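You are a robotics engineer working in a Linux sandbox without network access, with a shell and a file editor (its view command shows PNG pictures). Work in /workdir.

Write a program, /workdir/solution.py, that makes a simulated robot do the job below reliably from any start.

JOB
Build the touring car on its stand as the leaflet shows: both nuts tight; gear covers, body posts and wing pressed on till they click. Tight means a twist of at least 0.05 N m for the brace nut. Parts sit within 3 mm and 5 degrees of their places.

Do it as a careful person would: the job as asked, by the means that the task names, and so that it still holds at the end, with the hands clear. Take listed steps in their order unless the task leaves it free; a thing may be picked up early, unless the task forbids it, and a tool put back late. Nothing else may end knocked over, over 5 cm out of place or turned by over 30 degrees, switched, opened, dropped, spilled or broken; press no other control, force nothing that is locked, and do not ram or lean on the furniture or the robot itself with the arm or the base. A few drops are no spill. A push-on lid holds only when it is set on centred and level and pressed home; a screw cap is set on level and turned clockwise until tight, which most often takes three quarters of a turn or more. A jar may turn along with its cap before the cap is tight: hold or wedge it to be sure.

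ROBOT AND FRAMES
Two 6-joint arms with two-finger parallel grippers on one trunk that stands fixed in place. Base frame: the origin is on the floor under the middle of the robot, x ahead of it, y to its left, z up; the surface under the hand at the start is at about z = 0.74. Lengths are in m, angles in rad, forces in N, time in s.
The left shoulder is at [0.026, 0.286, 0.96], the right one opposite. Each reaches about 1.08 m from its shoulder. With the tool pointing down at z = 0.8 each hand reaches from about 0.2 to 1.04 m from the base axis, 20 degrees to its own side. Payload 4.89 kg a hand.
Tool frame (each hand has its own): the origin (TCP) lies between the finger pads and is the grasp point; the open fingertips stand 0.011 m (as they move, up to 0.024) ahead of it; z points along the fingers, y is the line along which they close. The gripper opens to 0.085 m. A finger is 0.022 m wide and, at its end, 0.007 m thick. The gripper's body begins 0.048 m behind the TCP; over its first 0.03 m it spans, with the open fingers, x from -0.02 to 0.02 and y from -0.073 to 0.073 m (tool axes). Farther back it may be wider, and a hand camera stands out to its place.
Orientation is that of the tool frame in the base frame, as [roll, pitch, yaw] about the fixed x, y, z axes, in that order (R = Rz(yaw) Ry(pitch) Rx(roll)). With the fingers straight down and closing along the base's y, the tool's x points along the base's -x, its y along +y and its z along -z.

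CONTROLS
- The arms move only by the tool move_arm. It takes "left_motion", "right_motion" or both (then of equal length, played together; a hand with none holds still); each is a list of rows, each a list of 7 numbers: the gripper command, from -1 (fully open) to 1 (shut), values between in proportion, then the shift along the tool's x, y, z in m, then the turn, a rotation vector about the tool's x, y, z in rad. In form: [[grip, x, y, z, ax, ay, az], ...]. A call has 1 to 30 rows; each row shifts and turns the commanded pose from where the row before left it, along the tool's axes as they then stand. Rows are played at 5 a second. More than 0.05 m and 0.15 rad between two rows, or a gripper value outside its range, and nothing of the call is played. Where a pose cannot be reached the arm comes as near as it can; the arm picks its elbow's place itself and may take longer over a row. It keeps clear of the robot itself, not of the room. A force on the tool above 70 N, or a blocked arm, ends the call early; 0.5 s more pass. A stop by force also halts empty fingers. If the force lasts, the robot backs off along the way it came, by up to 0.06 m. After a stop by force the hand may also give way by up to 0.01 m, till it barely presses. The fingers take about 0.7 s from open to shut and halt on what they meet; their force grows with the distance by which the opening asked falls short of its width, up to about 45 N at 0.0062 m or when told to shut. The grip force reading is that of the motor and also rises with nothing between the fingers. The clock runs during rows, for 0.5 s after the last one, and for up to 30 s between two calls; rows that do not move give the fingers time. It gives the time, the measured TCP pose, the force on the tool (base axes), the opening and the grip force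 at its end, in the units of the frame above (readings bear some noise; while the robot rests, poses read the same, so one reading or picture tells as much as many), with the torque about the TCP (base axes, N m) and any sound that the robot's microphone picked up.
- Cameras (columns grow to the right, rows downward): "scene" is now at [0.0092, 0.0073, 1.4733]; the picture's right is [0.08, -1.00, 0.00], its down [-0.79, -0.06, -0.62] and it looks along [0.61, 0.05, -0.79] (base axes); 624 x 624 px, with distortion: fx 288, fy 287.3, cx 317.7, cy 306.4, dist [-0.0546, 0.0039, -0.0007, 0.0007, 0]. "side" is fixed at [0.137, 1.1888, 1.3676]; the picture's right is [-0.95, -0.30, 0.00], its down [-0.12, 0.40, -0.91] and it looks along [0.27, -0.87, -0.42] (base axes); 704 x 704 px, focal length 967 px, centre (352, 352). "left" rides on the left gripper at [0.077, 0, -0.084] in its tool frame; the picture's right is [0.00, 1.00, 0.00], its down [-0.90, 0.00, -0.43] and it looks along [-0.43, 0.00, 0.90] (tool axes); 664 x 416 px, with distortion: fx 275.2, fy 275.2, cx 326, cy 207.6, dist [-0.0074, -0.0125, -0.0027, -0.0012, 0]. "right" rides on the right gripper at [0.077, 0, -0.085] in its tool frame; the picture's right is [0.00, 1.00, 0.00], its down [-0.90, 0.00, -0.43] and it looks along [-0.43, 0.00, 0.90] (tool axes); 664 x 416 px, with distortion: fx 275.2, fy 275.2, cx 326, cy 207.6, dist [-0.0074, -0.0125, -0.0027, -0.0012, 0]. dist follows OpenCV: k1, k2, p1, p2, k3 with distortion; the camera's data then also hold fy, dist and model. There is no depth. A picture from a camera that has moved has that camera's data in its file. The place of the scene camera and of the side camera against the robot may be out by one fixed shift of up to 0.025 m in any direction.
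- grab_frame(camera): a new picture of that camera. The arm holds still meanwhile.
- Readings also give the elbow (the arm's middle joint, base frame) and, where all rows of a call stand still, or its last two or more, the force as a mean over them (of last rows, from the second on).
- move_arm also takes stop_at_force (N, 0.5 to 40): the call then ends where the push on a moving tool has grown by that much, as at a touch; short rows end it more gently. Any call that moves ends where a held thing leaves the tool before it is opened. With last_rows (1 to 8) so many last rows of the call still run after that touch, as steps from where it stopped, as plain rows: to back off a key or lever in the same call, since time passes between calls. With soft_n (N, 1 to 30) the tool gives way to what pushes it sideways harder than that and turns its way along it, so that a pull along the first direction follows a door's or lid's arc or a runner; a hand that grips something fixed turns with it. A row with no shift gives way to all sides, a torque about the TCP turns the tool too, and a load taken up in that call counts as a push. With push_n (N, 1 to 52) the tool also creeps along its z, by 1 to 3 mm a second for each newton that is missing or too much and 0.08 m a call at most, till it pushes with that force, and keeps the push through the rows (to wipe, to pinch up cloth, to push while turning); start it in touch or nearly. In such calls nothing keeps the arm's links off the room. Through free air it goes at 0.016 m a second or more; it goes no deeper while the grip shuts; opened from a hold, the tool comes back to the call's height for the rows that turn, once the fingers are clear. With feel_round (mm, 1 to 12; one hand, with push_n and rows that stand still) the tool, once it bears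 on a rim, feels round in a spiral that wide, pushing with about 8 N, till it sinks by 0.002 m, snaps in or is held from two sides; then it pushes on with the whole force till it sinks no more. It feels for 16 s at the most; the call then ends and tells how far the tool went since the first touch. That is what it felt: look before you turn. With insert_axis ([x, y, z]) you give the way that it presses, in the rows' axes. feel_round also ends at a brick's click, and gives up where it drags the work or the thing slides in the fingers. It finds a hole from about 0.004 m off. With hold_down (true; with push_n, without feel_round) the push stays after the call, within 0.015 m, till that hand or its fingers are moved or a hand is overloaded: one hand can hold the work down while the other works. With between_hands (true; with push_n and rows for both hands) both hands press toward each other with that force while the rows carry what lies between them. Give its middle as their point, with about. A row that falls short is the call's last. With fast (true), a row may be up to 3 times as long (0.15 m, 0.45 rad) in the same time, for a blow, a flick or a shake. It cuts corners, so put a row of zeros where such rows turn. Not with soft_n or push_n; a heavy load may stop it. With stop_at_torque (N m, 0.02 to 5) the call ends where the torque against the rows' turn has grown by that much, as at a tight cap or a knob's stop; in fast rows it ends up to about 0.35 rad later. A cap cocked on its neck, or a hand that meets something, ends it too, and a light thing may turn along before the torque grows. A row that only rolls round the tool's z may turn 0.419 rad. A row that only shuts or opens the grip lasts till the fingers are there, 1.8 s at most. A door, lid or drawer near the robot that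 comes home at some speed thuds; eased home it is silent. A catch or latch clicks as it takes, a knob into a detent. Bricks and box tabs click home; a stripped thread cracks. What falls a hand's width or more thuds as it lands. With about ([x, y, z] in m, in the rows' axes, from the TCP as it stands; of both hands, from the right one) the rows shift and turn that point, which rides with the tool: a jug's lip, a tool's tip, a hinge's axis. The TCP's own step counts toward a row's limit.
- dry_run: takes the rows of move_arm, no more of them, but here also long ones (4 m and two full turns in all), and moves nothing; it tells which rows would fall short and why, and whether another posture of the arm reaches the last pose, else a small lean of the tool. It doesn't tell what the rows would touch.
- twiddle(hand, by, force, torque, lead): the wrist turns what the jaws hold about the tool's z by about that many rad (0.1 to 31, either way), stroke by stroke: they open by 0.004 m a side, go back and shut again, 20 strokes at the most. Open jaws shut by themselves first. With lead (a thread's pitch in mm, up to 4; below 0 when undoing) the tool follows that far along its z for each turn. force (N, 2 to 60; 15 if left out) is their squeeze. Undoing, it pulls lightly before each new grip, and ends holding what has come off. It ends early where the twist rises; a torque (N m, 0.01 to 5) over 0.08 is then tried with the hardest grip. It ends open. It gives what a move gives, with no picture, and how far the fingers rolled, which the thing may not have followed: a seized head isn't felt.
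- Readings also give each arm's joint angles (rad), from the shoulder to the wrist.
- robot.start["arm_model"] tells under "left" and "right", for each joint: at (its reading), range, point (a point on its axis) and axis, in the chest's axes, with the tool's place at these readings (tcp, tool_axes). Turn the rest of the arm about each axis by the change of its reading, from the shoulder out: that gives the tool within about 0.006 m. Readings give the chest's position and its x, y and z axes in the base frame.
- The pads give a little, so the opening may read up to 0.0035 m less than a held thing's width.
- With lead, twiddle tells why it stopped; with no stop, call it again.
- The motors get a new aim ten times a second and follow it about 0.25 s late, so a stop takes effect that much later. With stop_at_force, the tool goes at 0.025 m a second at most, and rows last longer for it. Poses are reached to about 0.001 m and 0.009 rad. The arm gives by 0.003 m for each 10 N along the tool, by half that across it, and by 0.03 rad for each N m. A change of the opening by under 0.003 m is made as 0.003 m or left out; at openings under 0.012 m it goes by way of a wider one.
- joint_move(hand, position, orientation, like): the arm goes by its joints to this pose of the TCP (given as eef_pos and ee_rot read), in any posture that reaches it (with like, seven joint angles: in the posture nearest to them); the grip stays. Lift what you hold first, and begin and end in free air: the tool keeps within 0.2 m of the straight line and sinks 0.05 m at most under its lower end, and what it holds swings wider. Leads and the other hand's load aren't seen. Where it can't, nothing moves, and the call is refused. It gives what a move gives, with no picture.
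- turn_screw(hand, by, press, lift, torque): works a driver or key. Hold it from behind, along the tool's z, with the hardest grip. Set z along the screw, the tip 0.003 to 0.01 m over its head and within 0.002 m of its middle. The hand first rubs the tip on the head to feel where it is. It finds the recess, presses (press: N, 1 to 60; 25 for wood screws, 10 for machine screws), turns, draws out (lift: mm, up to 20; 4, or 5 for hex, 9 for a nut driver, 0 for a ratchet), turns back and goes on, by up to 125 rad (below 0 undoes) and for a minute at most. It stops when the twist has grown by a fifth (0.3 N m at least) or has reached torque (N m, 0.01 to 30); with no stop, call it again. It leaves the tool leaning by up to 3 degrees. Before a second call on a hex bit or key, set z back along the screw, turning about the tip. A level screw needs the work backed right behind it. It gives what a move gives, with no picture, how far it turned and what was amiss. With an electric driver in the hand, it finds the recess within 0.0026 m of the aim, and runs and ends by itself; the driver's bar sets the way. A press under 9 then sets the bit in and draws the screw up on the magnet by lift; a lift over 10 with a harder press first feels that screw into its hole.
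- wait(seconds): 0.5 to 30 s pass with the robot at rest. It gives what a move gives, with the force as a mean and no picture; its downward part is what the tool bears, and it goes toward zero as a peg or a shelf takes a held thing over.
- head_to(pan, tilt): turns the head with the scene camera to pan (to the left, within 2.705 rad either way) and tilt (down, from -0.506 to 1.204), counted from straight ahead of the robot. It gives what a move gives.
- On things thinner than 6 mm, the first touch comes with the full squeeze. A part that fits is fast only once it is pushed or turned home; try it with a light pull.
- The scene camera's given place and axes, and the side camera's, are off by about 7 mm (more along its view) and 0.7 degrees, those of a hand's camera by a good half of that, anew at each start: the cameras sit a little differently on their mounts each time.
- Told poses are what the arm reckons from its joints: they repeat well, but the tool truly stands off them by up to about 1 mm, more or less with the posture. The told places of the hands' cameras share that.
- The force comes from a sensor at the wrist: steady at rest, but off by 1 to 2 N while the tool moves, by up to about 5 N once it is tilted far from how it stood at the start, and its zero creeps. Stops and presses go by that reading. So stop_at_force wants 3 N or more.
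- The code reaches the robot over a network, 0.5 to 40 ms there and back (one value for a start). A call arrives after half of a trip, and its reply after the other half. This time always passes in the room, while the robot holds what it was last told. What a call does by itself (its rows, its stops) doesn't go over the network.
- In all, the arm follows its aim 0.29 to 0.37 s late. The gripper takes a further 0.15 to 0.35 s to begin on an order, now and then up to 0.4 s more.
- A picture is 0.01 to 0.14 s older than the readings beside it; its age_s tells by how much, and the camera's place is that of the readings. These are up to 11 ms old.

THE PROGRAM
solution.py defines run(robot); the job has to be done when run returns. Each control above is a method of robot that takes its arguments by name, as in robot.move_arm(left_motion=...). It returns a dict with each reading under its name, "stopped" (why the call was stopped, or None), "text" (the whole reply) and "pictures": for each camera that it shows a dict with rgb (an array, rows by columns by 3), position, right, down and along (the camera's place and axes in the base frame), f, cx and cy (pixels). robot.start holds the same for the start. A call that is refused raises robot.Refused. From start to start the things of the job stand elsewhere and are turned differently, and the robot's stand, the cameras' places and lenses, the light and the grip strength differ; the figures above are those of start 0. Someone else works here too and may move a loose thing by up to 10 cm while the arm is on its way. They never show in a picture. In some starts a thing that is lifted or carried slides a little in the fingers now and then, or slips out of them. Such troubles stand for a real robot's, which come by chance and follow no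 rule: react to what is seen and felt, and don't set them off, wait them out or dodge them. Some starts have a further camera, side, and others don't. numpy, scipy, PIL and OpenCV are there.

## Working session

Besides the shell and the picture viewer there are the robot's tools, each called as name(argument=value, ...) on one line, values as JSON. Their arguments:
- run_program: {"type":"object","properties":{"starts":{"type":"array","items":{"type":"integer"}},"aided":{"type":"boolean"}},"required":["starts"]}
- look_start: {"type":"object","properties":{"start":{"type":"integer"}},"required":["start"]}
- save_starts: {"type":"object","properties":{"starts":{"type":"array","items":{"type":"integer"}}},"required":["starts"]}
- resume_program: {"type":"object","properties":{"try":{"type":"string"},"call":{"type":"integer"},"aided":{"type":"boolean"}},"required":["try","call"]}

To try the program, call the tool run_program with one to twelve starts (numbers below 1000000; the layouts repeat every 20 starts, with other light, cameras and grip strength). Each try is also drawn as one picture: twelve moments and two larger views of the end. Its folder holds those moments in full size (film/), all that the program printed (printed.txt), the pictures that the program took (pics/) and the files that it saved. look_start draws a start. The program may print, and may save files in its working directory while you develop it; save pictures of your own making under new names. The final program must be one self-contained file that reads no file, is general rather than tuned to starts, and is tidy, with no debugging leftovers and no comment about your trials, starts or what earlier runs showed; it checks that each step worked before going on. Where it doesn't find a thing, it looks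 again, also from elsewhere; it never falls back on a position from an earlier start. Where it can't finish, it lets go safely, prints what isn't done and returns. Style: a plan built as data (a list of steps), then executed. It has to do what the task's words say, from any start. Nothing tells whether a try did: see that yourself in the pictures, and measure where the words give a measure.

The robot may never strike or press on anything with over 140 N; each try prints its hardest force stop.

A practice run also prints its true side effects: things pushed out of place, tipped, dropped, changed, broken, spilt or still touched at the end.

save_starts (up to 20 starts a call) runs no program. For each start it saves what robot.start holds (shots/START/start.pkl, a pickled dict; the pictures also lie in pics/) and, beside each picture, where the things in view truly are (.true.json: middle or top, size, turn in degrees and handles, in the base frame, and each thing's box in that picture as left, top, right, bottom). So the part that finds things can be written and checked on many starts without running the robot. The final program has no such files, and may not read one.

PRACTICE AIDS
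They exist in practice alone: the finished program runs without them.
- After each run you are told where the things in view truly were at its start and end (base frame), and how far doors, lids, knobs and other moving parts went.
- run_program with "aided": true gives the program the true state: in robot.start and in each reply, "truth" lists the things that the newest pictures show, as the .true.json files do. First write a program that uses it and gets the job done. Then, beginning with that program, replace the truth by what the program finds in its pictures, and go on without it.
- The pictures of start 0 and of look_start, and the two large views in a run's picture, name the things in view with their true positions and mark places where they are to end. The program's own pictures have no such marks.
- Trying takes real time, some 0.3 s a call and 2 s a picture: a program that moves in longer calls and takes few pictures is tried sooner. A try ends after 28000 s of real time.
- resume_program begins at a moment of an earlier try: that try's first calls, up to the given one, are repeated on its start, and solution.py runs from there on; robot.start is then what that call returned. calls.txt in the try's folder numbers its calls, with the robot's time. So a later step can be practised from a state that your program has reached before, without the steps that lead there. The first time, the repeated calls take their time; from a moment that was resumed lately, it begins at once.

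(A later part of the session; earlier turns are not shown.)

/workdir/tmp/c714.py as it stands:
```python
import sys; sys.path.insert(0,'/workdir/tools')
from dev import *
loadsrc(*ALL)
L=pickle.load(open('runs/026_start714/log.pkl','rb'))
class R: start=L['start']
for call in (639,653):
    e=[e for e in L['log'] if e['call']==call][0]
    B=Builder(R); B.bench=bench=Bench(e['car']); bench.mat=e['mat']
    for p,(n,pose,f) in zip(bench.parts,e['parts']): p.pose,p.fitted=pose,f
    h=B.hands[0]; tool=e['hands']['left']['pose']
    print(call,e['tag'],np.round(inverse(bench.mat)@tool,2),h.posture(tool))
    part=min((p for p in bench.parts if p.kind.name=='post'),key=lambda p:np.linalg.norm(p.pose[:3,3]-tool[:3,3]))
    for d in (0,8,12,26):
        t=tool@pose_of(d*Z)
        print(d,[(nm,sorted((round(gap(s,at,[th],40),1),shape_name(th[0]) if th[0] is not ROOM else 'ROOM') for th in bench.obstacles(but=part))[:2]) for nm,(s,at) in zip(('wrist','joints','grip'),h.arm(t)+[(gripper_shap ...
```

```bash
cd /workdir; cat src/h_build.py; cat src/z_plan.py
```

```text
# ---------------------------------------------------------------------------
# Building
# ---------------------------------------------------------------------------

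ATTEMPTS = 12
SEARCH_WIDTHS = (3, 4, 5)
NUT_TORQUE = 0.1  # N m
NUT_TURN = 25  # a nut can't be tight before it has turned this far
PRESS_FORCE = 45


@dataclass(eq=False)
class Seat:
    """Where a part belongs in the car's frame. It begins to engage at the entry height over that place, and
    rests proud of it until it is screwed or pressed home. push is the force with which it may feel for its way.
    Within slack of its rest it sinks the last way by itself. dodge is a level offset at which the part has to
    come down to the entry height."""
    name: str
    at: tuple
    entry: float
    proud: float = 0
    push: float = 8
    slack: float = 1
    screwed: bool = False
    dodge: tuple = (0, 0)

    def __post_init__(self):
        self.kind = KINDS[self.name]
        self.poses = equivalents(self.kind, pose_of(self.at))
        over = (self.entry + 5) * Z
        self.way = [over] + [over + (*self.dodge, rise) for rise in (0, 25)] * any(self.dodge)

    def is_down(self, touch, end):
        """Whether a part needs no more pushing that first touched at one offset from its rest and is now at the other."""
        return end[2] < self.slack or touch[2] - end[2] > 0.55 * (self.entry - self.proud)

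    def has_taken(self, touch, end):
        """Whether it has gone in. There is leeway, as it may have slid in the fingers."""
        sunk = self.is_down(touch, end) or end[2] < min(self.entry - self.proud - 1.2, 5.7)
        return sunk and end[2] > -4.5 and math.hypot(*end[:2]) < 5.5


@dataclass(eq=False)
class Step:
    """The seats that one step of the leaflet fills. Parts that click home are then pressed with both hands at
    once, so that the chassis doesn't tip: each spot is a place on its centre line (x, z) and the slope there."""
    title: str
    seats: list
    spots: tuple = ()


class Builder(Scout):
    """Takes the parts and fits them to the car."""

    def __init__(self, robot):
        super().__init__(robot)
        self.filled, self.clicks = {}, 0

    def refit_car(self, views):
        """Follows the chassis, which lies loose on its stand."""
        bench, hand = self.bench, views[0].hand
        others = bench.things()[2:] + hand.held(hand.pose)
        car, agreement = fit(CHASSIS, bench.car, views, (3, 3, 1, 0.005, 0.005, 0.02), others,
                             reaches=(7, 5, 3, 2, 1.5, 1.5))
        note('    car', offset(bench.car, car)[:3], offset(bench.car, car)[3:] / DEG, agreement.mean(), len(agreement))  #dbg
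        if agreement.sum() > 40:
            bench.car = car

    def refit_load(self, view):
        """Measures how far along the pads the part sits."""
        load, tool = view.hand.load, view.hand.pose
        shape, taken, things = load.part.kind.shape, tool @ load.taken, self.bench.things()
        spread, reaches = (0.5, 0.1, 0.02, 1e-3, 1e-3, 1e-3), (4, 3, 2, 1.5, 1.5)
        if load.part.kind.soft:
            shape = squashed(shape, inverse(load.taken), (view.hand.opening + 0.7) / load.grasp.width)
            spread, reaches = (0.5, 1.2, 0.02, 1e-3, 1e-3, 0.04), (8, 6, 4, 3, 2, 1.5)
        pose = fit(shape, taken, [view], spread, things, tool[:3, :3], reaches)[0]
        note('    load', slid(load.part.kind, tool, taken, pose))  #dbg
        keep('load ' + load.part.kind.name, [view], [(load.part.kind.shape, pose), (load.part.kind.shape, taken), (CHASSIS, self.bench.car)])  #dbg
        load.pose = inverse(tool) @ pose

    def confirm(self, view, part, expected, fussy):
        """The pose of a part after a last look from just above it."""
        kind, things = part.kind, self.bench.things(but=part)
        likeness = Likeness(kind.shape, kind.key, [view], things, moved(expected, kind.shape.middle))
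        spread = (2, 2, 0.01 + lean(view.tool), 1e-4, 1e-4, 0.05)
        fits = [fit(kind.shape, start, [view], spread, things, reaches=(6, 4, 3, 2, 1.5))
                for start in (expected, likeness.climb(expected, (8, 4, 2), (0, 1, 5))[1])]
        pose, agreement = max(fits, key=lambda pair: likeness(pair[0]) + pair[1].mean() + 0.15 * (pair is fits[0]))
        note('    before grasp', [(moved(p, kind.shape.middle) - moved(expected, kind.shape.middle), misfit(kind, p, expected)[1] / DEG, w.mean(), likeness(p)) for p, w in fits])  #dbg
        keep('grasp ' + kind.name, [view], [(kind.shape, pose), (kind.shape, expected)])  #dbg
        if likeness(pose) + 2 * agreement.mean() < (1.0 if fussy else 0.6) or misfit(kind, pose, expected)[0] > 3:
            raise Trouble(f'the {kind.name} is no longer where it was')
        return pose

    def take(self, part, move, fussy):
        """Grasps the part and lifts it."""
        hand, grasp, name = move.hand, move.grasp, part.kind.name
        self.travel(hand, backed(move.pose @ grasp.tool), move.opening)
        pose = self.confirm(hand.look(), part, move.pose, fussy)
        tool = pose @ grasp.tool
        hand.settle(backed(tool))
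        stopped = hand.creep(hand.corrected(tool), 5, step=4)
        if stopped and np.linalg.norm(hand.pose[:3, 3] - tool[:3, 3]) > 2.5:
            raise Trouble(f'the fingers met something at the {name}', tool)
        hand.settle(tool)
        error = offset(hand.pose, tool)
        hand.grip(grasp.width - 8)
        note('    gripped', hand.opening, 'of', grasp.width, 'off', error[:3], error[3:] / DEG, hand.force)  #dbg
        if not hand.asked + 1.5 < hand.opening < grasp.width + 2:
            hand.grip(move.opening)
            raise Trouble(f'the fingers did not close well on the {name}', tool)
        taken = nudged(np.eye(4), error * [1, 0, 1, 0, 1, 0]) @ inverse(grasp.tool)
        hand.load, part.pose = Load(part, grasp, taken, taken), None
        for way in [move.pull] * bool(move.pull.any()) + [12 * Z]:
            hand.creep(shifted(hand.aim, way), 12, step=4)
        before = hand.pose  #dbg
        self.leave_edge(hand)
        if np.linalg.norm(self.bench.inward(before[:3, 3])) > 15: note('    edge', self.bench.inward(before[:3, 3]), hand.pose[:3, 3] - before[:3, 3])  #dbg
        self.rise(hand)
        self.refit_load(hand.look())

    def let_go(self, hand, opening):
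        """Opens the fingers and draws them back; gives the pose in which the part was left."""
        pose, hand.load = hand.pose @ hand.load.pose, None
        hand.grip(opening)
        hand.creep(backed(hand.aim), 8, still=1)
        return pose

    def lay_down(self, hand, target, opening):
        part = hand.load.part
        self.travel(hand, shifted(target, 15 * Z) @ inverse(hand.load.pose))
        self.refit_load(hand.look())
        tool = target @ inverse(hand.load.pose)
        if hand.creep(shifted(tool, 5 * Z), 6, step=3) or hand.creep(shifted(hand.corrected(tool), -1.5 * Z), 3, step=1):
            hand.follow([shifted(hand.aim, 0.7 * Z)])
        pose = self.let_go(hand, opening)
        note('    laid', where(self.bench, part.kind, pose))  #dbg
        part.pose = shifted(pose, (self.bench.level(pose[:3, 3]) - lowest([(part.kind.shape, pose)])) * Z)

    def insert(self, hand, seat, target):
        """Lowers the held part into its seat. Where it meets the rim, it is pushed, and then feels round for the way in."""
        bench, load = self.bench, hand.load

        def tool(way):
            return bench.car @ shifted(target, way) @ inverse(load.pose)

        def away():
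            return (inverse(bench.car) @ hand.pose @ load.pose)[:3, 3] - seat.at - seat.proud * Z

        self.travel(hand, tool(seat.way[-1] + 2 * Z))
        for way in seat.way[-2::-1]:
            hand.creep(tool(way), 5, step=3)
        for reach in SEARCH_WIDTHS:
            view = hand.look()
            self.refit_car([view])
            self.refit_load(view)
            hand.settle(tool(seat.way[0]))
            top = hand.aim
            hand.creep(shifted(hand.corrected(tool(seat.proud * Z)), -3 * Z), 3, step=1.5)
            note('    down', away()[2], 'off', offset(tool(np.zeros(3)), hand.pose)[3:] / DEG, away()[:2], hand.force, hand.opening)  #dbg
            touch = away()
            if not seat.is_down(touch, away()):
                hand.push_down(seat.push, rows=min(4 + round(3.5 * touch[2] / seat.push), 20))
            if not seat.is_down(touch, away()):
                hand.push_down(seat.push, rows=5, feel_round=reach)
                note('    felt', away()[2], 'off', offset(tool(np.zeros(3)), hand.pose)[3:] / DEG, away()[:2], hand.opening)  #dbg
            if seat.has_taken(touch, away()):
                return
            hand.creep(shifted(hand.aim, (top[2, 3] - hand.aim[2, 3] + 1) * Z), 10, step=3, still=1)
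        raise Trouble(f'the {seat.name} does not go into its seat', tool(np.zeros(3)))

    def screw(self, hand, seat):
        """Turns the nut down its stud, centring the fingers on it anew for each series of strokes.
        Tells whether it got tight."""
        opening, turned, hand.load = hand.load.grasp.width + 8, 0, None
        for _ in range(7):
            hand.grip(opening)
            self.refit_car([hand.look()])
            height = 5.5 + seat.proud * max(0, 1 - turned / 40) + tip_reach(opening)
            upright = swing(hand.aim[:3, 2], -self.bench.car[:3, 2]) @ hand.aim[:3, :3]
            goal = pose_of(moved(self.bench.car, seat.at) + height * Z, upright)
            note('    centre', goal[:3, 3] - hand.pose[:3, 3])  #dbg
            hand.settle(goal)
            rolled, tight = hand.twiddle(31, NUT_TORQUE)
            turned += rolled
            note('    twiddle', rolled, tight, hand.text.split('strokes')[-1].split())  #dbg
            if tight and turned > NUT_TURN:
                break
        hand.grip(opening)
        hand.creep(backed(hand.aim), 8, still=1)
        return tight and turned > NUT_TURN

    def inspect(self, hand, part, seated, views):
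        """Measures a part that should have the seated pose in the car's frame, by these views and two more.
        Gives its true pose in that frame, or None if it doesn't show."""
        kind, bench = part.kind, self.bench
        views = views + self.close_views(kind.shape, bench.car @ seated, bench.things(but=part), hand)
        self.refit_car(views)
        due, things = bench.car @ seated, bench.things(but=part)
        likeness = Likeness(kind.shape, kind.key, views, things, moved(due, kind.shape.middle))
        starts = [due] + sweep(kind.shape, [shifted(due, 3 * Z)], grid((5, 1), (5, 1), (5, 1)), views, things, 2)
        fits = [fit(kind.shape, start, views, (2, 2, 2, 0.04, 0.04, 0.04), things) for start in starts]
        pose, agreement = max(fits, key=lambda pair: likeness(pair[0]) + 2 * pair[1].mean() + 0.15 * (pair is fits[0]))
        note('    seated', [(moved(inverse(bench.car) @ p, kind.shape.middle) - moved(seated, kind.shape.middle), misfit(kind, p, due)[1] / DEG, w.mean(), likeness(p)) for p, w in fits])  #dbg
        keep('seat ' + kind.name, views, [(kind.shape, pose), (kind.shape, due), (CHASSIS, bench.car)])  #dbg
        return inverse(bench.car) @ pose if likeness(pose) + 2 * agreement.mean() > 0.75 else None

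    def check_seat(self, hand, part, seat, seated):
        """Looks whether the part has stayed in its seat."""
        pose = self.inspect(hand, part, seated, [hand.look()])
        distance, angle = (math.inf, 0) if pose is None else misfit(part.kind, pose, seated)
        if distance > (5 if seat.screwed else 1.7 if seat.proud else 2.4) or angle > 4 * DEG + 1.5 / part.kind.shape.radius:
            self.loosen(part, pose, seat)
            raise Trouble(f'the {seat.name} is not in its seat')

    def loosen(self, part, pose, seat):
        """Counts the part as lying loose near the seat, at that pose in the car's frame if it is known."""
        part.pose, part.fitted = None if pose is None else self.bench.car @ pose, False
        part.last_seen = moved(self.bench.car, seat.at)

    def recover(self, hand):
        """Frees the hand after a failure: what it holds goes onto a free place, or else onto what is under it."""
        if hand.load:
            load, bench = hand.load, self.bench
            kind, things = load.part.kind, bench.obstacles()
            hand.creep(shifted(hand.aim, 20 * Z), 10, step=3)
            for up in sorted(kind.ups, key=lambda up: kind.apart(up, (hand.pose @ load.pose)[2, :3])):
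                poses = free_poses(bench, kind, up, things)
                for _, target, opening in restings(bench, things, poses, hand, kind, load.grasp):
                    return self.lay_down(hand, target, opening)
            hand.creep(shifted(hand.aim, (bench.mat[2, 3] - hand.aim[2, 3]) * Z), 3, step=2)
            load.part.pose = self.let_go(hand, load.grasp.width + 6)
        self.rise(hand)

    def next_part(self, seat):
        """A loose part that lies where the seated one is to be, or else the nearest that fits the seat."""
        bench, place = self.bench, moved(self.bench.car, seat.at)
        seated, chassis = [(seat.kind.shape, bench.car @ seat.poses[0])], [(CHASSIS, bench.car)]
        loose = [part for part in bench.parts if not part.fitted]
        for part in loose:
            if part.pose is not None and part.kind is not seat.kind:
                if gap(part.kind.shape, part.pose, seated, 20) < gap(part.kind.shape, part.pose, chassis, 23) - 3:
                    return part
        spots = {part: part.last_seen if part.pose is None else part.pose[:3, 3]
                 for part in loose if part.kind is seat.kind}
        return min(spots, key=lambda part: math.inf if spots[part] is None else np.linalg.norm(spots[part] - place))

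    def fill(self, seat, fussy):
        """Makes one move toward filling the seat."""
        part = self.next_part(seat)
        self.locate(part)
        planner, fits = Planner(self.bench, self.hands, part), part.kind is seat.kind
        move = fits and planner.to_seat(seat, fussy) or planner.aside() or fits and planner.to_seat(seat, False)
        if not move:
            raise Trouble(f'the fingers can not get at the {part.kind.name}')
        note('  move', describe(move))  #dbg
        hand = move.hand
        self.take(part, move, fussy)
        if move.aside:
            return self.lay_down(hand, move.target, move.release)
        self.insert(hand, seat, move.target)
        seated = shifted(move.target, seat.proud * Z)
        self.loosen(part, seated, seat)
        if not seat.screwed:
            self.let_go(hand, move.release)
            self.check_seat(hand, part, seat, seated)
        elif not self.screw(hand, seat):
            self.check_seat(hand, part, seat, seated)
            raise Lost('the nut does not get tight')
        part.pose, part.fitted, self.filled[seat] = move.target, True, part

    def push_together(self, aims):
        rows = {f'{hand.side}_motion': hand.rows([aim] * 3) for hand, aim in zip(self.hands, aims)}
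        reply = self.hands[0].robot.move_arm(**rows)
        for hand in self.hands:
            hand.read(reply)
            hand.aim = hand.pose if reply['stopped'] else hand.aim
        self.clicks += reply['text'].count('snap')
        note('    press', [(hand.pose[:3, 3], hand.force) for hand in self.hands], heard(reply))  #dbg

    def press(self, step):
        """Presses the step's parts home, ever harder till each has clicked."""
        bench, tools = self.bench, {}
        for hand, (x, z, slope) in zip(self.hands, sorted(step.spots, key=lambda spot: -spot[0] * bench.car[1, 0])):
            facing = DOWN @ turn(Z, math.pi * (x > 0))
            tools[hand] = bench.car @ pose_of((x, 0, z), turn(Y, -slope * DEG) @ facing) @ pose_of(-tip_reach(0) * Z)
        for number, hand in enumerate(sorted(self.hands, key=lambda hand: hand.sign * hand.aim[1, 3])):
            self.travel(hand, shifted(tools[hand], 8 * Z), 0, alone=number == 0)
        idle = [hand.force for hand in self.hands]
        for hand in self.hands:
            hand.creep(shifted(hand.aim, -12 * Z), 3, step=1.5)
            note('    touch', hand.side, hand.pose[:3, 3] - tools[hand][:3, 3], hand.force)  #dbg
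        rest = [hand.aim for hand in self.hands]
        for _ in range(14):
            pushes = [hand.force - zero for hand, zero in zip(self.hands, idle)]
            if self.clicks < len(step.seats) and max(push[2] for push in pushes) < PRESS_FORCE:
                self.push_together([shifted(hand.aim, push * [0.15, 0.15, 0] - 2.5 * Z)
                                    for hand, push in zip(self.hands, pushes)])
        self.push_together(rest)
        self.push_together([shifted(aim, 25 * Z) for aim in rest])
        for hand in self.hands:
            self.park(hand)
        if self.clicks < len(step.seats):
            print(f'A click was not heard at the {step.title}: checking by sight.')
            self.check_home(step)

    def check_home(self, step):
        """Looks which of the step's parts stands proud, if any; its seat then counts as empty again."""
        poses = {seat: self.inspect(None, self.filled[seat], self.filled[seat].pose, []) for seat in step.seats}
        heights = {seat: math.inf if pose is None else pose[2, 3] - seat.at[2] for seat, pose in poses.items()}
        seat = max(heights, key=heights.get)
        if heights[seat] > 0.6:
            self.loosen(self.filled.pop(seat), poses[seat], seat)
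            raise Trouble(f'the {seat.name} has not clicked home')

    def carry_out(self, step):
        """Does a step of the plan; after a failure it frees the hands and tries again."""
        tries, failed, self.clicks = collections.Counter(), False, 0
        while (seat := next((seat for seat in step.seats if seat not in self.filled), None)) or step.spots:
            tries[seat] += 1
            if tries[seat] > ATTEMPTS:
                raise Lost('it has failed too often')
            try:
                for hand in self.hands if failed else ():
                    self.recover(hand)
                failed = False
                if not seat:
                    return self.press(step)
                note(seat.name, seat.at)  #dbg
                self.fill(seat, fussy=tries[seat] <= 4)
            except Lost:
                raise
            except Trouble as trouble:
                print(f'Trying again: {trouble}.')
                self.bench.mishaps += [trouble.tool] * (trouble.tool is not None)
                failed = True

    def leave(self):
        """Lays down what is still held and takes the hands clear."""
        for hand in self.hands if self.bench else ():
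            self.recover(hand)
            self.park(hand)
# ---------------------------------------------------------------------------
# The leaflet
# ---------------------------------------------------------------------------

PLAN = [
    Step('battery', [Seat('battery', (14, -35, 22), entry=6)]),
    Step('battery brace', [Seat('brace', (14, -35, 41), entry=12)]),
    Step('brace nuts', [Seat('nut', (x, -35, 45), entry=8, proud=4.5, push=5, screwed=True) for x in (-32, 60)]),
    Step('speed control', [Seat('control', (-16.5, 33, 22), entry=6)]),
    Step('steering servo', [Seat('servo', (-55.3, 33, 22), entry=6)]),
    Step('receiver', [Seat('receiver', (-56, -35, 22), entry=6)]),
    Step('motor', [Seat('motor', (30, 27.1, 41.6), entry=14)]),
    Step('axles', [Seat('axle', (x, 0, 41.6), entry=18) for x in (-100, 100)]),
    Step('drive shaft', [Seat('shaft', (0, 0, 42.1), entry=14.5)]),
    Step('gear covers', [Seat('cover', (x, 0, 46.75), entry=4.75, proud=1.1) for x in (-100, 100)],
         spots=((-100, 59.25, 0), (100, 59.25, 0))),
    Step('top deck', [Seat('deck', (0, 0, 62.7), entry=11.8, push=4)]),
    Step('body posts', [Seat('post', (x, 0, 65.7), entry=8.8, proud=1.4, push=5) for x in (-131, 131)],
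         spots=((-131, 97.7, 0), (131, 97.7, 0))),
    Step('wing', [Seat('wing', (152.2, 0, 51), entry=11, proud=2, push=5)], spots=((-95, 65.7, 0), (155, 80.7, 8))),
    Step('bumper', [Seat('bumper', (-151.5, 0, 22), entry=17.6, push=5, slack=10.5, dodge=(-6, 0))]),
]


def run(robot):
    """Executes the plan; whatever stops it, the hands let go and are taken clear."""
    builder, to_do = Builder(robot), list(PLAN)
    watch(robot, builder)  #dbg
    try:
        builder.take_stock()
        while to_do:
            builder.carry_out(to_do[0])
            to_do.pop(0)
        print('The car is built.')
    except Exception as trouble:
        print(f'Stopped: {trouble}. Not done: {", ".join(step.title for step in to_do)}.')
    finally:  #dbg
        store()  #dbg
    try:
        builder.leave()
    except Exception as trouble:
        print(f'The hands could not be taken clear: {trouble}.')
    last_look(builder)  #dbg
```

```bash
cd /workdir; cat src/d_hand.py; cat src/g_scout.py
```

```text
# ---------------------------------------------------------------------------
# The arms
# ---------------------------------------------------------------------------

DOWN = np.diag([-1.0, 1.0, -1.0])
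OPEN = 85.0


class Trouble(Exception):
    """A step did not go as planned; tool is the pose that the hand should be wary of from now on, if any."""

    def __init__(self, message, tool=None):
        super().__init__(message)
        self.tool = tool


class Lost(Trouble):
    """Trying the step again would not help."""


@dataclass(eq=False)
class Load:
    """A held part, the grasp that it was taken with, and its pose in the tool's frame then and now."""
    part: Part
    grasp: 'Grasp'
    taken: np.ndarray
    pose: np.ndarray


class Hand:
    """One arm with its gripper and camera. Rows add up on the commanded pose, which is kept in aim."""

    WRIST, ASIDE, LINK, REACH, ROLL = 242, 134, 100, 800, 2.98

    def __init__(self, robot, side):
        self.robot, self.side = robot, side
        self.sign = 1 if side == 'left' else -1
        start = robot.start
        self.base = (np.array(start['chest position']) + start['arm_model'][side]['point'][0]) * 1000
        self.read(start)
        self.aim = self.pose
        self.asked, self.load = OPEN, None
        self.home = pose_of((420, self.sign * 600, 1080), DOWN)
        self.told_mount = inverse(self.pose) @ told_pose(start['pictures'][side])
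        self.mount, self.calibrated = self.told_mount, False
        self.mat_colour = None

    def read(self, reply):
        value = lambda name: np.array(reply[f'{self.side}_{name}'])
        self.pose = pose_of(value('eef_pos') * 1000, Rotation.from_euler('xyz', value('ee_rot')).as_matrix())
        self.opening = float(value('opening')) * 1000
        self.force = value('mean force' if f'{self.side}_mean force' in reply else 'ft_force')
        self.text = reply.get('text', '')

    def joints(self, position, along):
        """The frame of the wrist's joints: x runs back along the last but one, y outward along the one before."""
        centre = position - self.WRIST * along
        x, y, _ = centre - self.base
        bearing = math.atan2(y, x) + self.sign * math.asin(min(1, self.ASIDE / math.hypot(x, y)))
        leftward = np.array([-math.sin(bearing), math.cos(bearing), 0])
        back = unit(cross(leftward, along))
        return pose_of(centre, np.array([back, self.sign * leftward, self.sign * cross(back, leftward)]).T)

    def wrist(self, position, along):
        """The tool's axes with the last joint at zero."""
        back = self.joints(position, along)[:3, 0]
        return np.array([back, cross(along, back), along]).T

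    def posture(self, pose):
        """How far the arm is stretched, the height of its wrist and the angle of its last joint."""
        position, along = pose[:3, 3], pose[:3, 2]
        frame = self.wrist(position, along)
        joint = position - self.WRIST * along + self.LINK * frame[:, 0]
        stretch = math.sqrt(max(0, np.sum(np.square(joint - self.base)) - self.ASIDE ** 2))
        return stretch, joint[2], heading(frame.T @ pose[:3, :3])

    def reaches(self, pose, floor):
        """Whether the arm gets to the pose, with its wrist well above the floor and not far on the other's side."""
        stretch, height, roll = self.posture(pose)
        return (200 < stretch < self.REACH and height > floor + 122 and abs(roll) < self.ROLL
                and self.sign * pose[1, 3] > -330)

    def strain(self, pose):
        """A cost for poses near the limits of the arm or on the other's side."""
        stretch, _, roll = self.posture(pose)
        return (0.03 * max(0, stretch - self.REACH + 50) + max(0, abs(roll) - 2.2)
                + 0.005 * max(0, 60 - self.sign * pose[1, 3]))

    def drawn_in(self, pose):
        """The pose, brought toward the shoulder as far as is needed to reach it."""
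        while self.posture(pose)[0] > self.REACH + 5:
            pose = shifted(pose, 5 * unit(self.base - pose[:3, 3]) * [1, 1, 0])
        return pose

    def line(self, start, goal, step=40):
        """Poses along a straight line; the last joint turns the way that stays within its range."""
        way, tilt = goal[:3, 3] - start[:3, 3], rotvec(swing(start[:3, 2], goal[:3, 2]))
        roll, length = self.posture(start)[2], np.linalg.norm(way)
        spin = self.posture(goal)[2] - roll
        count = max(1, math.ceil(max(length / step, (abs(spin) + np.linalg.norm(tilt)) / 0.13 + length / 60)))
        while True:
            poses = []
            for t in np.arange(1, count + 1) / count:
                position, along = start[:3, 3] + t * way, turn(tilt, t) @ start[:3, 2]
                poses.append(pose_of(position, self.wrist(position, along) @ turn(Z, roll + t * spin)))
            if max(np.linalg.norm(offset(a, b)[3:]) for a, b in itertools.pairwise([start] + poses)) < 0.145:
                return poses
            count += count // 4 + 1

    def rows(self, poses):
        rows = []
        for pose in poses:
            step = offset(self.aim, pose)
            rows.append([1 - 2 * self.asked / OPEN, *(step[:3] / 1000).tolist(), *step[3:].tolist()])
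            self.aim = pose
        return rows

    def move(self, poses, **options):
        """One call of the arm; notices when the load is lost."""
        before = self.aim
        try:
            reply = self.robot.move_arm(**{f'{self.side}_motion': self.rows(poses)}, **options)
        except self.robot.Refused as refusal:
            self.aim = before
            raise Trouble(f'the {self.side} arm refused: {refusal}', poses[-1])
        self.read(reply)
        if (reply['stopped'] and options.get('stop_at_force') != 3 and 'feel_round' not in options) or 'heard' in self.text: note('   ', self.side, heard(reply), self.force)  #dbg
        if reply['stopped'] or 'out of reach' in self.text:
            self.aim = self.pose
        if self.load and (self.opening < self.asked + 1 or 'left the tool' in self.text):
            part, self.load = self.load.part, None
            part.last_seen = self.pose[:3, 3]
            raise Trouble(f'the {part.kind.name} slipped out of the fingers')
        return reply

    def play(self, poses, **options):
        """Runs through the poses; tells whether the arm was stopped on the way."""
        for first in range(0, len(poses), 30):
            reply = self.move(poses[first:first + 30], **options)
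            error = offset(self.aim, self.pose)
            if reply['stopped']:
                return True
            if np.linalg.norm(error[:3]) < 1.2:
                self.aim = nudged(self.aim, 0.2 * error)
        return False

    def follow(self, poses, tolerance=5):
        """Moves through free air and comes to rest at the last pose, making up for the error that rows gather."""
        goal = poses[-1]
        for tries_left in (2, 1, 0):
            if self.play(poses + [goal]):
                break
            miss = np.linalg.norm(self.pose[:3, 3] - goal[:3, 3])
            if miss > 6: note('    short by', self.pose[:3, 3] - goal[:3, 3], self.posture(goal))  #dbg
            if miss < (2 if tries_left else tolerance):
                return
            self.aim = self.pose
            poses = self.line(self.aim, goal) + [goal]
        self.aim = self.pose
        raise Trouble(f'the {self.side} arm did not get where it was sent')

    def go(self, goal):
        self.follow(self.line(self.aim, goal))

    def creep(self, goal, force, step=5, still=0):
        """Moves slowly to the goal and rests for so many rows; tells whether the push grew by that force on the way."""
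        return self.play(self.line(self.aim, goal, step) + [goal] * still, stop_at_force=force)

    def corrected(self, goal):
        """The aim that brings the tool nearest to the goal; the arm goes in steps of 1 mm and half a degree."""
        shift, spin = goal[:3, 3] - self.pose[:3, 3], rotvec(goal @ inverse(self.pose)) / (0.5 * DEG)
        return pose_of(self.aim[:3, 3] + np.rint(shift), turn(np.rint(spin), 0.5 * DEG) @ self.aim[:3, :3])

    def settle(self, goal):
        if np.abs(offset(self.aim, aim := self.corrected(goal))).max() > 1e-6:
            self.creep(aim, 8)

    def push_down(self, push, rows, **options):
        """Creeps straight down for so many rows till it pushes with that force."""
        before = self.pose  #dbg
        self.move([self.aim] * rows, push_n=push, insert_axis=(-self.aim[2, :3]).tolist(), **options)
        note('    feel' if options else '    bear', options.get('feel_round', rows), push, self.pose[:3, 3] - before[:3, 3], self.force, [l.split(':')[-1][:50] for l in self.text.split('\n') if 'first touch' in l or 'stopped' in l])  #dbg
        self.aim = self.pose

    def grip(self, opening):
        self.asked = min(max(opening, 0), OPEN)
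        self.play([self.aim] * 3)

    def twiddle(self, by, torque):
        """Screws the held nut down; gives how far the fingers rolled and whether the twist rose to the torque."""
        reply = self.robot.twiddle(hand=self.side, by=by, force=15, torque=torque, lead=0.7)
        self.read(reply)
        self.aim, self.asked = self.pose, self.opening
        return abs(reply['fingers rolled']), 'torque' in (reply['stopped'] or '')

    def look(self):
        return View(self.robot.grab_frame(camera=self.side)['pictures'][self.side], self)

    def arm(self, pose):
        """The shapes behind the fingers with the tool at that pose."""
        return [(WRIST_SHAPE, pose), (JOINTS_SHAPE, self.joints(pose[:3, 3], pose[:3, 2]))]

    def held(self, pose):
        return [(self.load.part.kind.shape, pose @ self.load.pose)] if self.load else []

    def body(self, pose):
        return self.arm(pose) + [(gripper_shape(round(self.asked)), pose)] + self.held(pose)

    def view_pose(self, target, bearing, slant, distance):
        """The tool pose that has the target in the clear part of the picture, seen from the given distance
        along a ray that is slanted from straight down toward the bearing."""
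        ray = turn(Z, bearing) @ turn(Y, -slant) @ np.c_[Y, X, -Z]
        return pose_of(target - distance * ray[:, 2], ray @ turn(X, -15 * DEG)) @ inverse(self.mount)

    def leaned(self, pose, pivot):
        """The pose, then the same leaned ever farther about the pivot, the way that lengthens the reach."""
        axis = unit(np.cross(pivot - self.base, Z))
        return [pose_of(pivot, turn(axis, lean * DEG)) @ shifted(pose, -pivot) for lean in range(0, 45, 6)]
# ---------------------------------------------------------------------------
# Getting about the bench and looking at it
# ---------------------------------------------------------------------------

MAT_HEIGHT = 748
LOOKOUTS = [(730, 0, 0), (680, 100, -25), (680, -100, 25), (800, 0, 20), (600, 0, -20)]  # x, y, bearing
CALIBRATION_VIEWS = [(0, -10, 40), (0, 40, 40), (-90, 38, 0), (-90, -5, 0), (90, -5, 0), (90, 38, 0)]  # bearing, slant, y
SURVEY_SPOTS = [(30, 110), (-90, 110), (-210, 110), (-210, 320), (-90, 320), (30, 320)]  # from the chassis


class Scout:
    """Moves the hands over the bench, one at a time, and keeps track of what lies there."""

    def __init__(self, robot):
        self.hands = [Hand(robot, side) for side in ('left', 'right')]
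        self.bench = None

    def clearance(self, hand, poses, limit):
        things = self.bench.obstacles()
        return min(gap(shape, at, things, limit) for pose in poses for shape, at in hand.body(pose))

    def overhead(self, hand, pose):
        """The pose, drawn back by the freest way till hand and load are higher than everything on the mat."""
        rise = highest(self.bench.things()) + 12 - lowest(hand.body(pose))
        if rise < 2:
            return pose
        ways = [Z] if lean(pose) < 5 * DEG else [Z, (Z + pose[:3, 2] / pose[2, 2]) / 2, pose[:3, 2] / pose[2, 2]]
        if len(ways) > 1:
            rises = np.arange(6, rise, 12).tolist() + [rise]
            ways.sort(key=lambda way: -self.clearance(hand, [shifted(pose, up * way) for up in rises], 3))
        return shifted(pose, rise * ways[0])

    def rise(self, hand):
        if (top := self.overhead(hand, hand.aim)) is not hand.aim:
            hand.follow(hand.line(hand.aim, top), tolerance=30)

    def leave_edge(self, hand):
        """Brings a part that was picked up at the table's edge in over the mat, where it can't fall to the floor."""
        way = self.bench.inward(hand.aim[:3, 3])
        for rise in (2, 10, 20, 30, 45) if np.linalg.norm(way) > 15 else ():
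            start, end = shifted(hand.aim, rise * Z), shifted(hand.aim, rise * Z + way)
            poses = hand.line(start, end, 5)
            if hand.reaches(end, self.bench.mat[2, 3]) and self.clearance(hand, poses, 6) > 5:
                hand.play(hand.line(hand.aim, start, 5) + poses, stop_at_force=8)
                return

    def cross_over(self, hand, goal):
        """Moves a raised hand to the goal, by a detour toward the robot if the room is in the way."""
        for back, up in sorted(itertools.product((0, 70, 140, 210), (0, 25, 50)), key=sum):
            turns = [shifted(end, (-back, 0, up)) for end in (hand.aim, goal)]
            turns = [hand.drawn_in(shifted(at, self.bench.inward(at[:3, 3]) * bool(hand.load))) for at in turns]
            stops = [hand.aim, *turns, goal] if back + up else [hand.aim, goal]
            poses = [pose for a, b in itertools.pairwise(stops) for pose in hand.line(a, b)]
            if self.clearance(hand, poses[1:-1] or poses, 6) > min(5, self.clearance(hand, [hand.aim, goal], 6) - 0.5):
                return hand.follow(poses, tolerance=5)
        raise Trouble(f'the {hand.side} hand has no free way')

    def park(self, hand):
        if np.linalg.norm(hand.aim[:3, 3] - hand.home[:3, 3]) > 20:
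            self.rise(hand)
            self.cross_over(hand, hand.home)

    def travel(self, hand, goal, opening=None, alone=True):
        """Brings the hand up, across and down to the goal; if alone, the other hand gets out of the way first."""
        for other in self.hands if alone else ():
            if other is not hand:
                self.park(other)
        self.rise(hand)
        if opening is not None and abs(opening - hand.asked) > 1:
            hand.grip(opening)
        top = self.overhead(hand, goal)
        self.cross_over(hand, hand.drawn_in(top))
        if np.linalg.norm(hand.aim[:3, 3] - goal[:3, 3]) > 1 and hand.creep(goal, 8, still=1):
            raise Trouble(f'the {hand.side} hand met something on its way down', goal)

    def outlook(self, hand, target, bearing, slant, distance):
        """A pose for a view of the target that the arm reaches with room to spare, or None."""
        for pose in hand.leaned(hand.view_pose(target, bearing * DEG, slant * DEG, distance), target):
            if hand.reaches(pose, self.bench.mat[2, 3]):
                body = hand.arm(pose) + [(gripper_shape(round(OPEN)), pose)]
                free = all(gap(*shape, self.bench.obstacles(), 16) > 15 for shape in body)
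                return pose if free and not self.bench.wariness(pose) else None
        return None

    def look_from(self, hand, poses):
        views = []
        for pose in poses:
            if pose is not None:
                self.travel(hand, pose, OPEN)
                views.append(hand.look())
        return views

    def measure_up(self, hand):
        """Calibrates the hand's camera on the chassis; tells whether the chassis truly is there."""
        centre = self.bench.car[:3, 3]
        views = self.look_from(hand, [self.outlook(hand, centre + (0, hand.sign * y, 25), bearing, slant, 200)
                                      for bearing, slant, y in CALIBRATION_VIEWS])
        if len(views) < 3:
            return False
        hand.mat_colour = mat_colour(views, self.bench.mat)
        car, disagreement = calibrate(hand, views, self.bench.car)
        agreement = fit(CHASSIS, car, views, (1, 1, 1, 0.01, 0.01, 0.01))[1].mean()
        note('calibrated', hand.side, car[:3, 3], offset(hand.told_mount, hand.mount)[:3], disagreement, agreement)  #dbg
        keep('cal', views, [(CHASSIS, car)])  #dbg
        if disagreement > 2.5 or agreement < 0.3:
            return False
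        self.bench, hand.calibrated = Bench(car), True
        return True

    def find_chassis(self):
        left, right = self.hands
        right.go(right.home)
        for x, y, bearing in LOOKOUTS:
            pose = left.view_pose(np.array([x, y, MAT_HEIGHT]), bearing * DEG, 25 * DEG, 450)
            self.travel(left, pose) if self.bench else left.go(pose)
            view = left.look()
            left.mat_colour = mat_colour([view], pose_of((x, y, MAT_HEIGHT), turn(Z, -90 * DEG)))
            car, agreement = spot_chassis(view, MAT_HEIGHT)
            note('chassis', agreement, car is not None and car[:3, 3], car is not None and heading(car) / DEG)  #dbg
            if agreement > 0.34:
                self.bench = Bench(car)
                if all(self.measure_up(hand) for hand in self.hands):
                    return
        raise Trouble('the chassis is not to be found')

    def survey(self, bearing, slant):
        """Pictures of the whole bench."""
        views = []
        for hand in sorted(self.hands, key=lambda hand: hand.aim is hand.home or hand.sign * hand.aim[1, 3] > 550):
            targets = [self.bench.mat[:3, 3] + (x, hand.sign * y, 0) for x, y in SURVEY_SPOTS]
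            poses = [self.outlook(hand, target, hand.sign * bearing, slant, 265) for target in targets]
            views += self.look_from(hand, poses)
        return views

    def review(self, views, first=None, levels=(0,)):
        """Forgets loose parts that the views don't show where they were, and looks for all that are missing."""
        bench = self.bench
        for part in bench.parts:
            if part.pose is not None and not part.fitted:
                place, things = moved(part.pose, part.kind.shape.middle), bench.things(but=part)
                chosen = best_views(views, place, things, 2)
                if len(chosen) > 1 and Likeness(part.kind.shape, part.kind.key, chosen, things, place)(part.pose) < 0.2:
                    note('  forget', part.kind.name)  #dbg
                    part.pose, part.last_seen = None, place
        for raised, kind in itertools.product(levels, KINDS.values()):
            missing = sorted((p for p in bench.parts if p.kind is kind and p.pose is None), key=lambda p: p is not first)
            if missing and (not raised or first in missing):
                for part, (score, pose) in zip(missing, search(kind, views, bench, bench.things(), len(missing), raised)):
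                    note('  found', kind.name, score, where(bench, kind, pose), raised)  #dbg
                    if score > LIKELY:
                        part.pose = pose
        keep('review', views, bench.things())  #dbg

    def take_stock(self):
        """Finds the chassis, then the parts."""
        self.find_chassis()
        bench, views = self.bench, self.survey(0, 10)
        bench.mat = fit(FIXTURES, bench.mat, views, (2, 2, 0.5, 1e-4, 1e-4, 0.01), [(CHASSIS, bench.car)])[0]
        self.review(views)

    def hunt(self, part):
        """Finds a missing part: round the place where it was last, else anywhere on the bench."""
        if part.last_seen is not None:
            target = np.r_[part.last_seen[:2], self.bench.mat[2, 3]]
            hand = self.hands[int(target[1] < 0)]
            poses = [self.outlook(hand, target, *way, 270) for way in ((-70, 35), (0, 0), (70, 35), (0, 35))]
            self.review(self.look_from(hand, poses), part, (0, 24, 44, 62))
        for bearing, slant in ((0, 10), (60, 32), (-60, 32)):
            if part.pose is None:
                self.review(self.survey(bearing, slant), part, (0, 24, 44, 62))
        if part.pose is None:
            raise Lost(f'the {part.kind.name} is not to be found')

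    def close_views(self, shape, pose, things, hand=None):
        """Two near pictures that show the shape well from different sides."""
        target, points = moved(pose, shape.middle), moved(pose, shape.points[::len(shape.points) // 40 + 1])
        long = pose[:3, np.argmax(shape.high - shape.low)]
        hand, options = hand or self.hands[int(target[1] < 0)], []
        near = [(other, inverse(at)) for other, at in things
                if np.linalg.norm(moved(at, other.middle) - target) < other.radius + shape.radius + 100]
        for bearing, slant in itertools.product(range(-180, 180, 30), (-18, 10, 38)):
            if (tool := self.outlook(hand, target, bearing, slant, max(175, 1.5 * shape.radius))) is not None:
                eye = (tool @ hand.mount)[:3, 3]
                hidden = sum(other.hides(moved(to, eye), moved(to, points)) for other, to in near) > 0
                ray = unit(target - eye)
                worth = 1 - np.mean(hidden) - 0.25 * abs(long @ ray) * (shape.radius > 60)
                options.append((tool, worth, ray - 0.6 * long * (long @ ray), hand.posture(tool)[2]))
        now = hand.posture(hand.aim)[2]
        pair = max(itertools.permutations(options, 2), default=options, key=lambda two: (
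            two[0][1] * two[1][1] * min(np.linalg.norm(two[0][2] - two[1][2]), 0.7)
            + 0.02 * two[0][1] - 0.012 * (abs(two[0][3] - now) + abs(two[1][3] - two[0][3]) + abs(two[1][3]))))
        return self.look_from(hand, [option[0] for option in pair])

    def locate(self, part):
        """Measures the pose of a loose part from near by."""
        kind = part.kind
        for _ in range(4):
            if part.pose is None:
                self.hunt(part)
            things, expected = self.bench.things(but=part), part.pose
            views = self.close_views(kind.shape, expected, things)
            score, part.pose = search(kind, views, self.bench, things, expected=expected)[0] if views else (0, expected)
            note('  located', kind.name, score, where(self.bench, kind, part.pose), misfit(kind, part.pose, expected))  #dbg
            keep('locate ' + kind.name, views, [(kind.shape, part.pose), (kind.shape, expected)])  #dbg
            if score < LIKELY:
                part.pose, part.last_seen = None, expected[:3, 3]
            elif misfit(kind, part.pose, expected)[0] < 15:
                return
        raise Trouble(f'the {kind.name} is not to be made out')
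```

```bash
cd /workdir; grep -n "def gap" -A42 src/a_geom.py; grep -n "post" runs/026_start714/notes.txt | head -60; OMP_NUM_THREADS=1 python tmp/c714.py
```

```text
250:def gap(shape, pose, things, limit, enough=0):
251-    """The least distance, up to the limit, between the shape at that pose and the things (shape, pose).
252-    An overlap is negative and is measured only until it is deeper than enough."""
253-    least, to_shape = limit, inverse(pose)
254-    between = to_shape @ np.array([at for _, at in things])
255-    middles, halves = np.array([(other.middle, other.high - other.middle) for other, _ in things]).swapaxes(0, 1)[..., None]
256-    apart = np.abs((between[:, :3, :3] @ middles)[..., 0] + between[:, :3, 3] - shape.middle)
257-    spare = apart - (np.abs(between[:, :3, :3]) @ halves)[..., 0] - (shape.high - shape.middle)
258-    for k in np.flatnonzero(spare.max(axis=1) < limit):
259-        other = things[k][0]
260-        least = min(least, shape.nearest(moved(between[k], other.points), max(least, 0)))
261-        if least >= enough:
262-            least = min(least, other.nearest(moved(inverse(between[k]), shape.outline), max(least, 0)))
263-        if least < enough:
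264-            break
265-    return least
20:  54   100   found post 0.69 ([318.3 -135.5 6.3] 90 -15) 0
21:  54   100   found post 0.65 ([-366.0 -259.5 -2.5] 90 -64) 0
223: 596  1504 post (-131 0 65.7)
224: 606  1527   located post 0.73 ([-364.1 -260.9 -0.7] 90 -64) (3.07 0.00)
232: 627  1572 post (-131 0 65.7)
233: 635  1586   located post 0.78 ([-153.6 -132.3 7.0] 90 90) (1.12 0.00)
237: 641  1600 !! Trying again: the fingers met something at the post.
238: 642  1602 post (-131 0 65.7)
239: 648  1614   located post 0.76 ([-153.5 -132.1 6.9] 90 90) (0.17 0.00)
243: 655  1630 !! Trying again: the fingers met something at the post.
244: 656  1632 post (-131 0 65.7)
245: 663  1646   located post 0.77 ([-153.5 -132.2 6.8] 90 90) (0.18 0.01)
249: 669  1660 !! Trying again: the fingers met something at the post.
250: 670  1662 post (-131 0 65.7)
251: 676  1674   located post 0.75 ([-153.7 -132.1 6.8] 90 90) (0.16 0.01)
255: 683  1690 !! Trying again: the fingers met something at the post.
256: 684  1692 post (-131 0 65.7)
257: 691  1706   located post 0.77 ([-153.5 -132.2 7.2] 90 90) (0.36 0.01)
261: 697  1721 !! Trying again: the fingers met something at the post.
262: 698  1723 post (-131 0 65.7)
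263: 705  1738   located post 0.74 ([-153.7 -132.2 7.1] 90 90) (0.15 0.01)
267: 711  1752 !! Trying again: the fingers met something at the post.
268: 712  1753 post (-131 0 65.7)
269: 718  1766   located post 0.76 ([-153.8 -132.1 6.8] 90 90) (0.37 0.00)
273: 725  1782 !! Trying again: the fingers met something at the post.
274: 726  1784 post (-131 0 65.7)
275: 733  1799   located post 0.78 ([-153.7 -132.1 7.5] 90 90) (0.67 0.00)
279: 739  1813 !! Trying again: the fingers met something at the post.
280: 740  1814 post (-131 0 65.7)
281: 746  1827   located post 0.76 ([-153.8 -132.2 7.0] 90 90) (0.51 0.00)
285: 753  1843 !! Trying again: the fingers met something at the post.
286: 754  1845 post (-131 0 65.7)
287: 761  1859   located post 0.75 ([-153.5 -132.2 7.3] 90 90) (0.41 0.00)
291: 767  1874 !! Trying again: the fingers met something at the post.
292: 768  1875 post (-131 0 65.7)
293: 774  1888   located post 0.76 ([-153.7 -132.2 7.0] 90 90) (0.34 0.00)
297: 781  1904 !! Trying again: the fingers met something at the post.
298: 781  1904 !! Stopped: it has failed too often. Not done: body posts, wing, bumper.
639 grasp post [[  -0.71    0.     -0.71 -122.83]
 [  -0.      1.      0.01 -132.36]
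 [   0.71    0.     -0.71   44.27]
 [   0.      0.      0.      1.  ]] (693.000604814592, np.float64(1014.2502660956218), 0.7562138095346442)
0 [('wrist', [(np.float64(26.6), 'axle'), (40, 'CHASSIS')]), ('joints', [(40, 'CHASSIS'), (40, 'FIXTURES')]), ('grip', [(np.float64(4.2), 'axle'), (np.float64(19.4), 'ROOM')])]
8 [('wrist', [(np.float64(19.1), 'axle'), (40, 'CHASSIS')]), ('joints', [(40, 'CHASSIS'), (40, 'FIXTURES')]), ('grip', [(np.float64(4.3), 'axle'), (np.float64(13.7), 'ROOM')])]
12 [('wrist', [(np.float64(17.1), 'axle'), (40, 'CHASSIS')]), ('joints', [(40, 'CHASSIS'), (40, 'FIXTURES')]), ('grip', [(np.float64(4.2), 'axle'), (np.float64(10.9), 'ROOM')])]
26 [('wrist', [(np.float64(13.8), 'axle'), (40, 'CHASSIS')]), ('joints', [(40, 'CHASSIS'), (40, 'FIXTURES')]), ('grip', [(np.float64(1.0), 'ROOM'), (np.float64(4.2), 'axle')])]
653 grasp post [[   0.71   -0.01   -0.71 -123.73]
 [  -0.     -1.      0.01 -131.66]
 [  -0.71   -0.     -0.71   44.97]
 [   0.      0.      0.      1.  ]] (692.5229273464205, np.float64(1014.3760935183915), -2.3809728771692726)
0 [('wrist', [(np.float64(26.6), 'axle'), (np.float64(33.4), 'ROOM')]), ('joints', [(40, 'CHASSIS'), (40, 'FIXTURES')]), ('grip', [(np.float64(3.9), 'axle'), (np.float64(20.1), 'ROOM')])]
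8 [('wrist', [(np.float64(19.1), 'axle'), (np.float64(27.7), 'ROOM')]), ('joints', [(40, 'CHASSIS'), (40, 'FIXTURES')]), ('grip', [(np.float64(3.9), 'axle'), (np.float64(14.5), 'ROOM')])]
12 [('wrist', [(np.float64(17.1), 'axle'), (np.float64(24.9), 'ROOM')]), ('joints', [(40, 'CHASSIS'), (40, 'FIXTURES')]), ('grip', [(np.float64(3.8), 'axle'), (np.float64(11.6), 'ROOM')])]
26 [('wrist', [(np.float64(13.3), 'axle'), (np.float64(15.0), 'ROOM')]), ('joints', [(40, 'CHASSIS'), (40, 'FIXTURES')]), ('grip', [(np.float64(1.8), 'ROOM'), (np.float64(3.9), 'axle')])]
```

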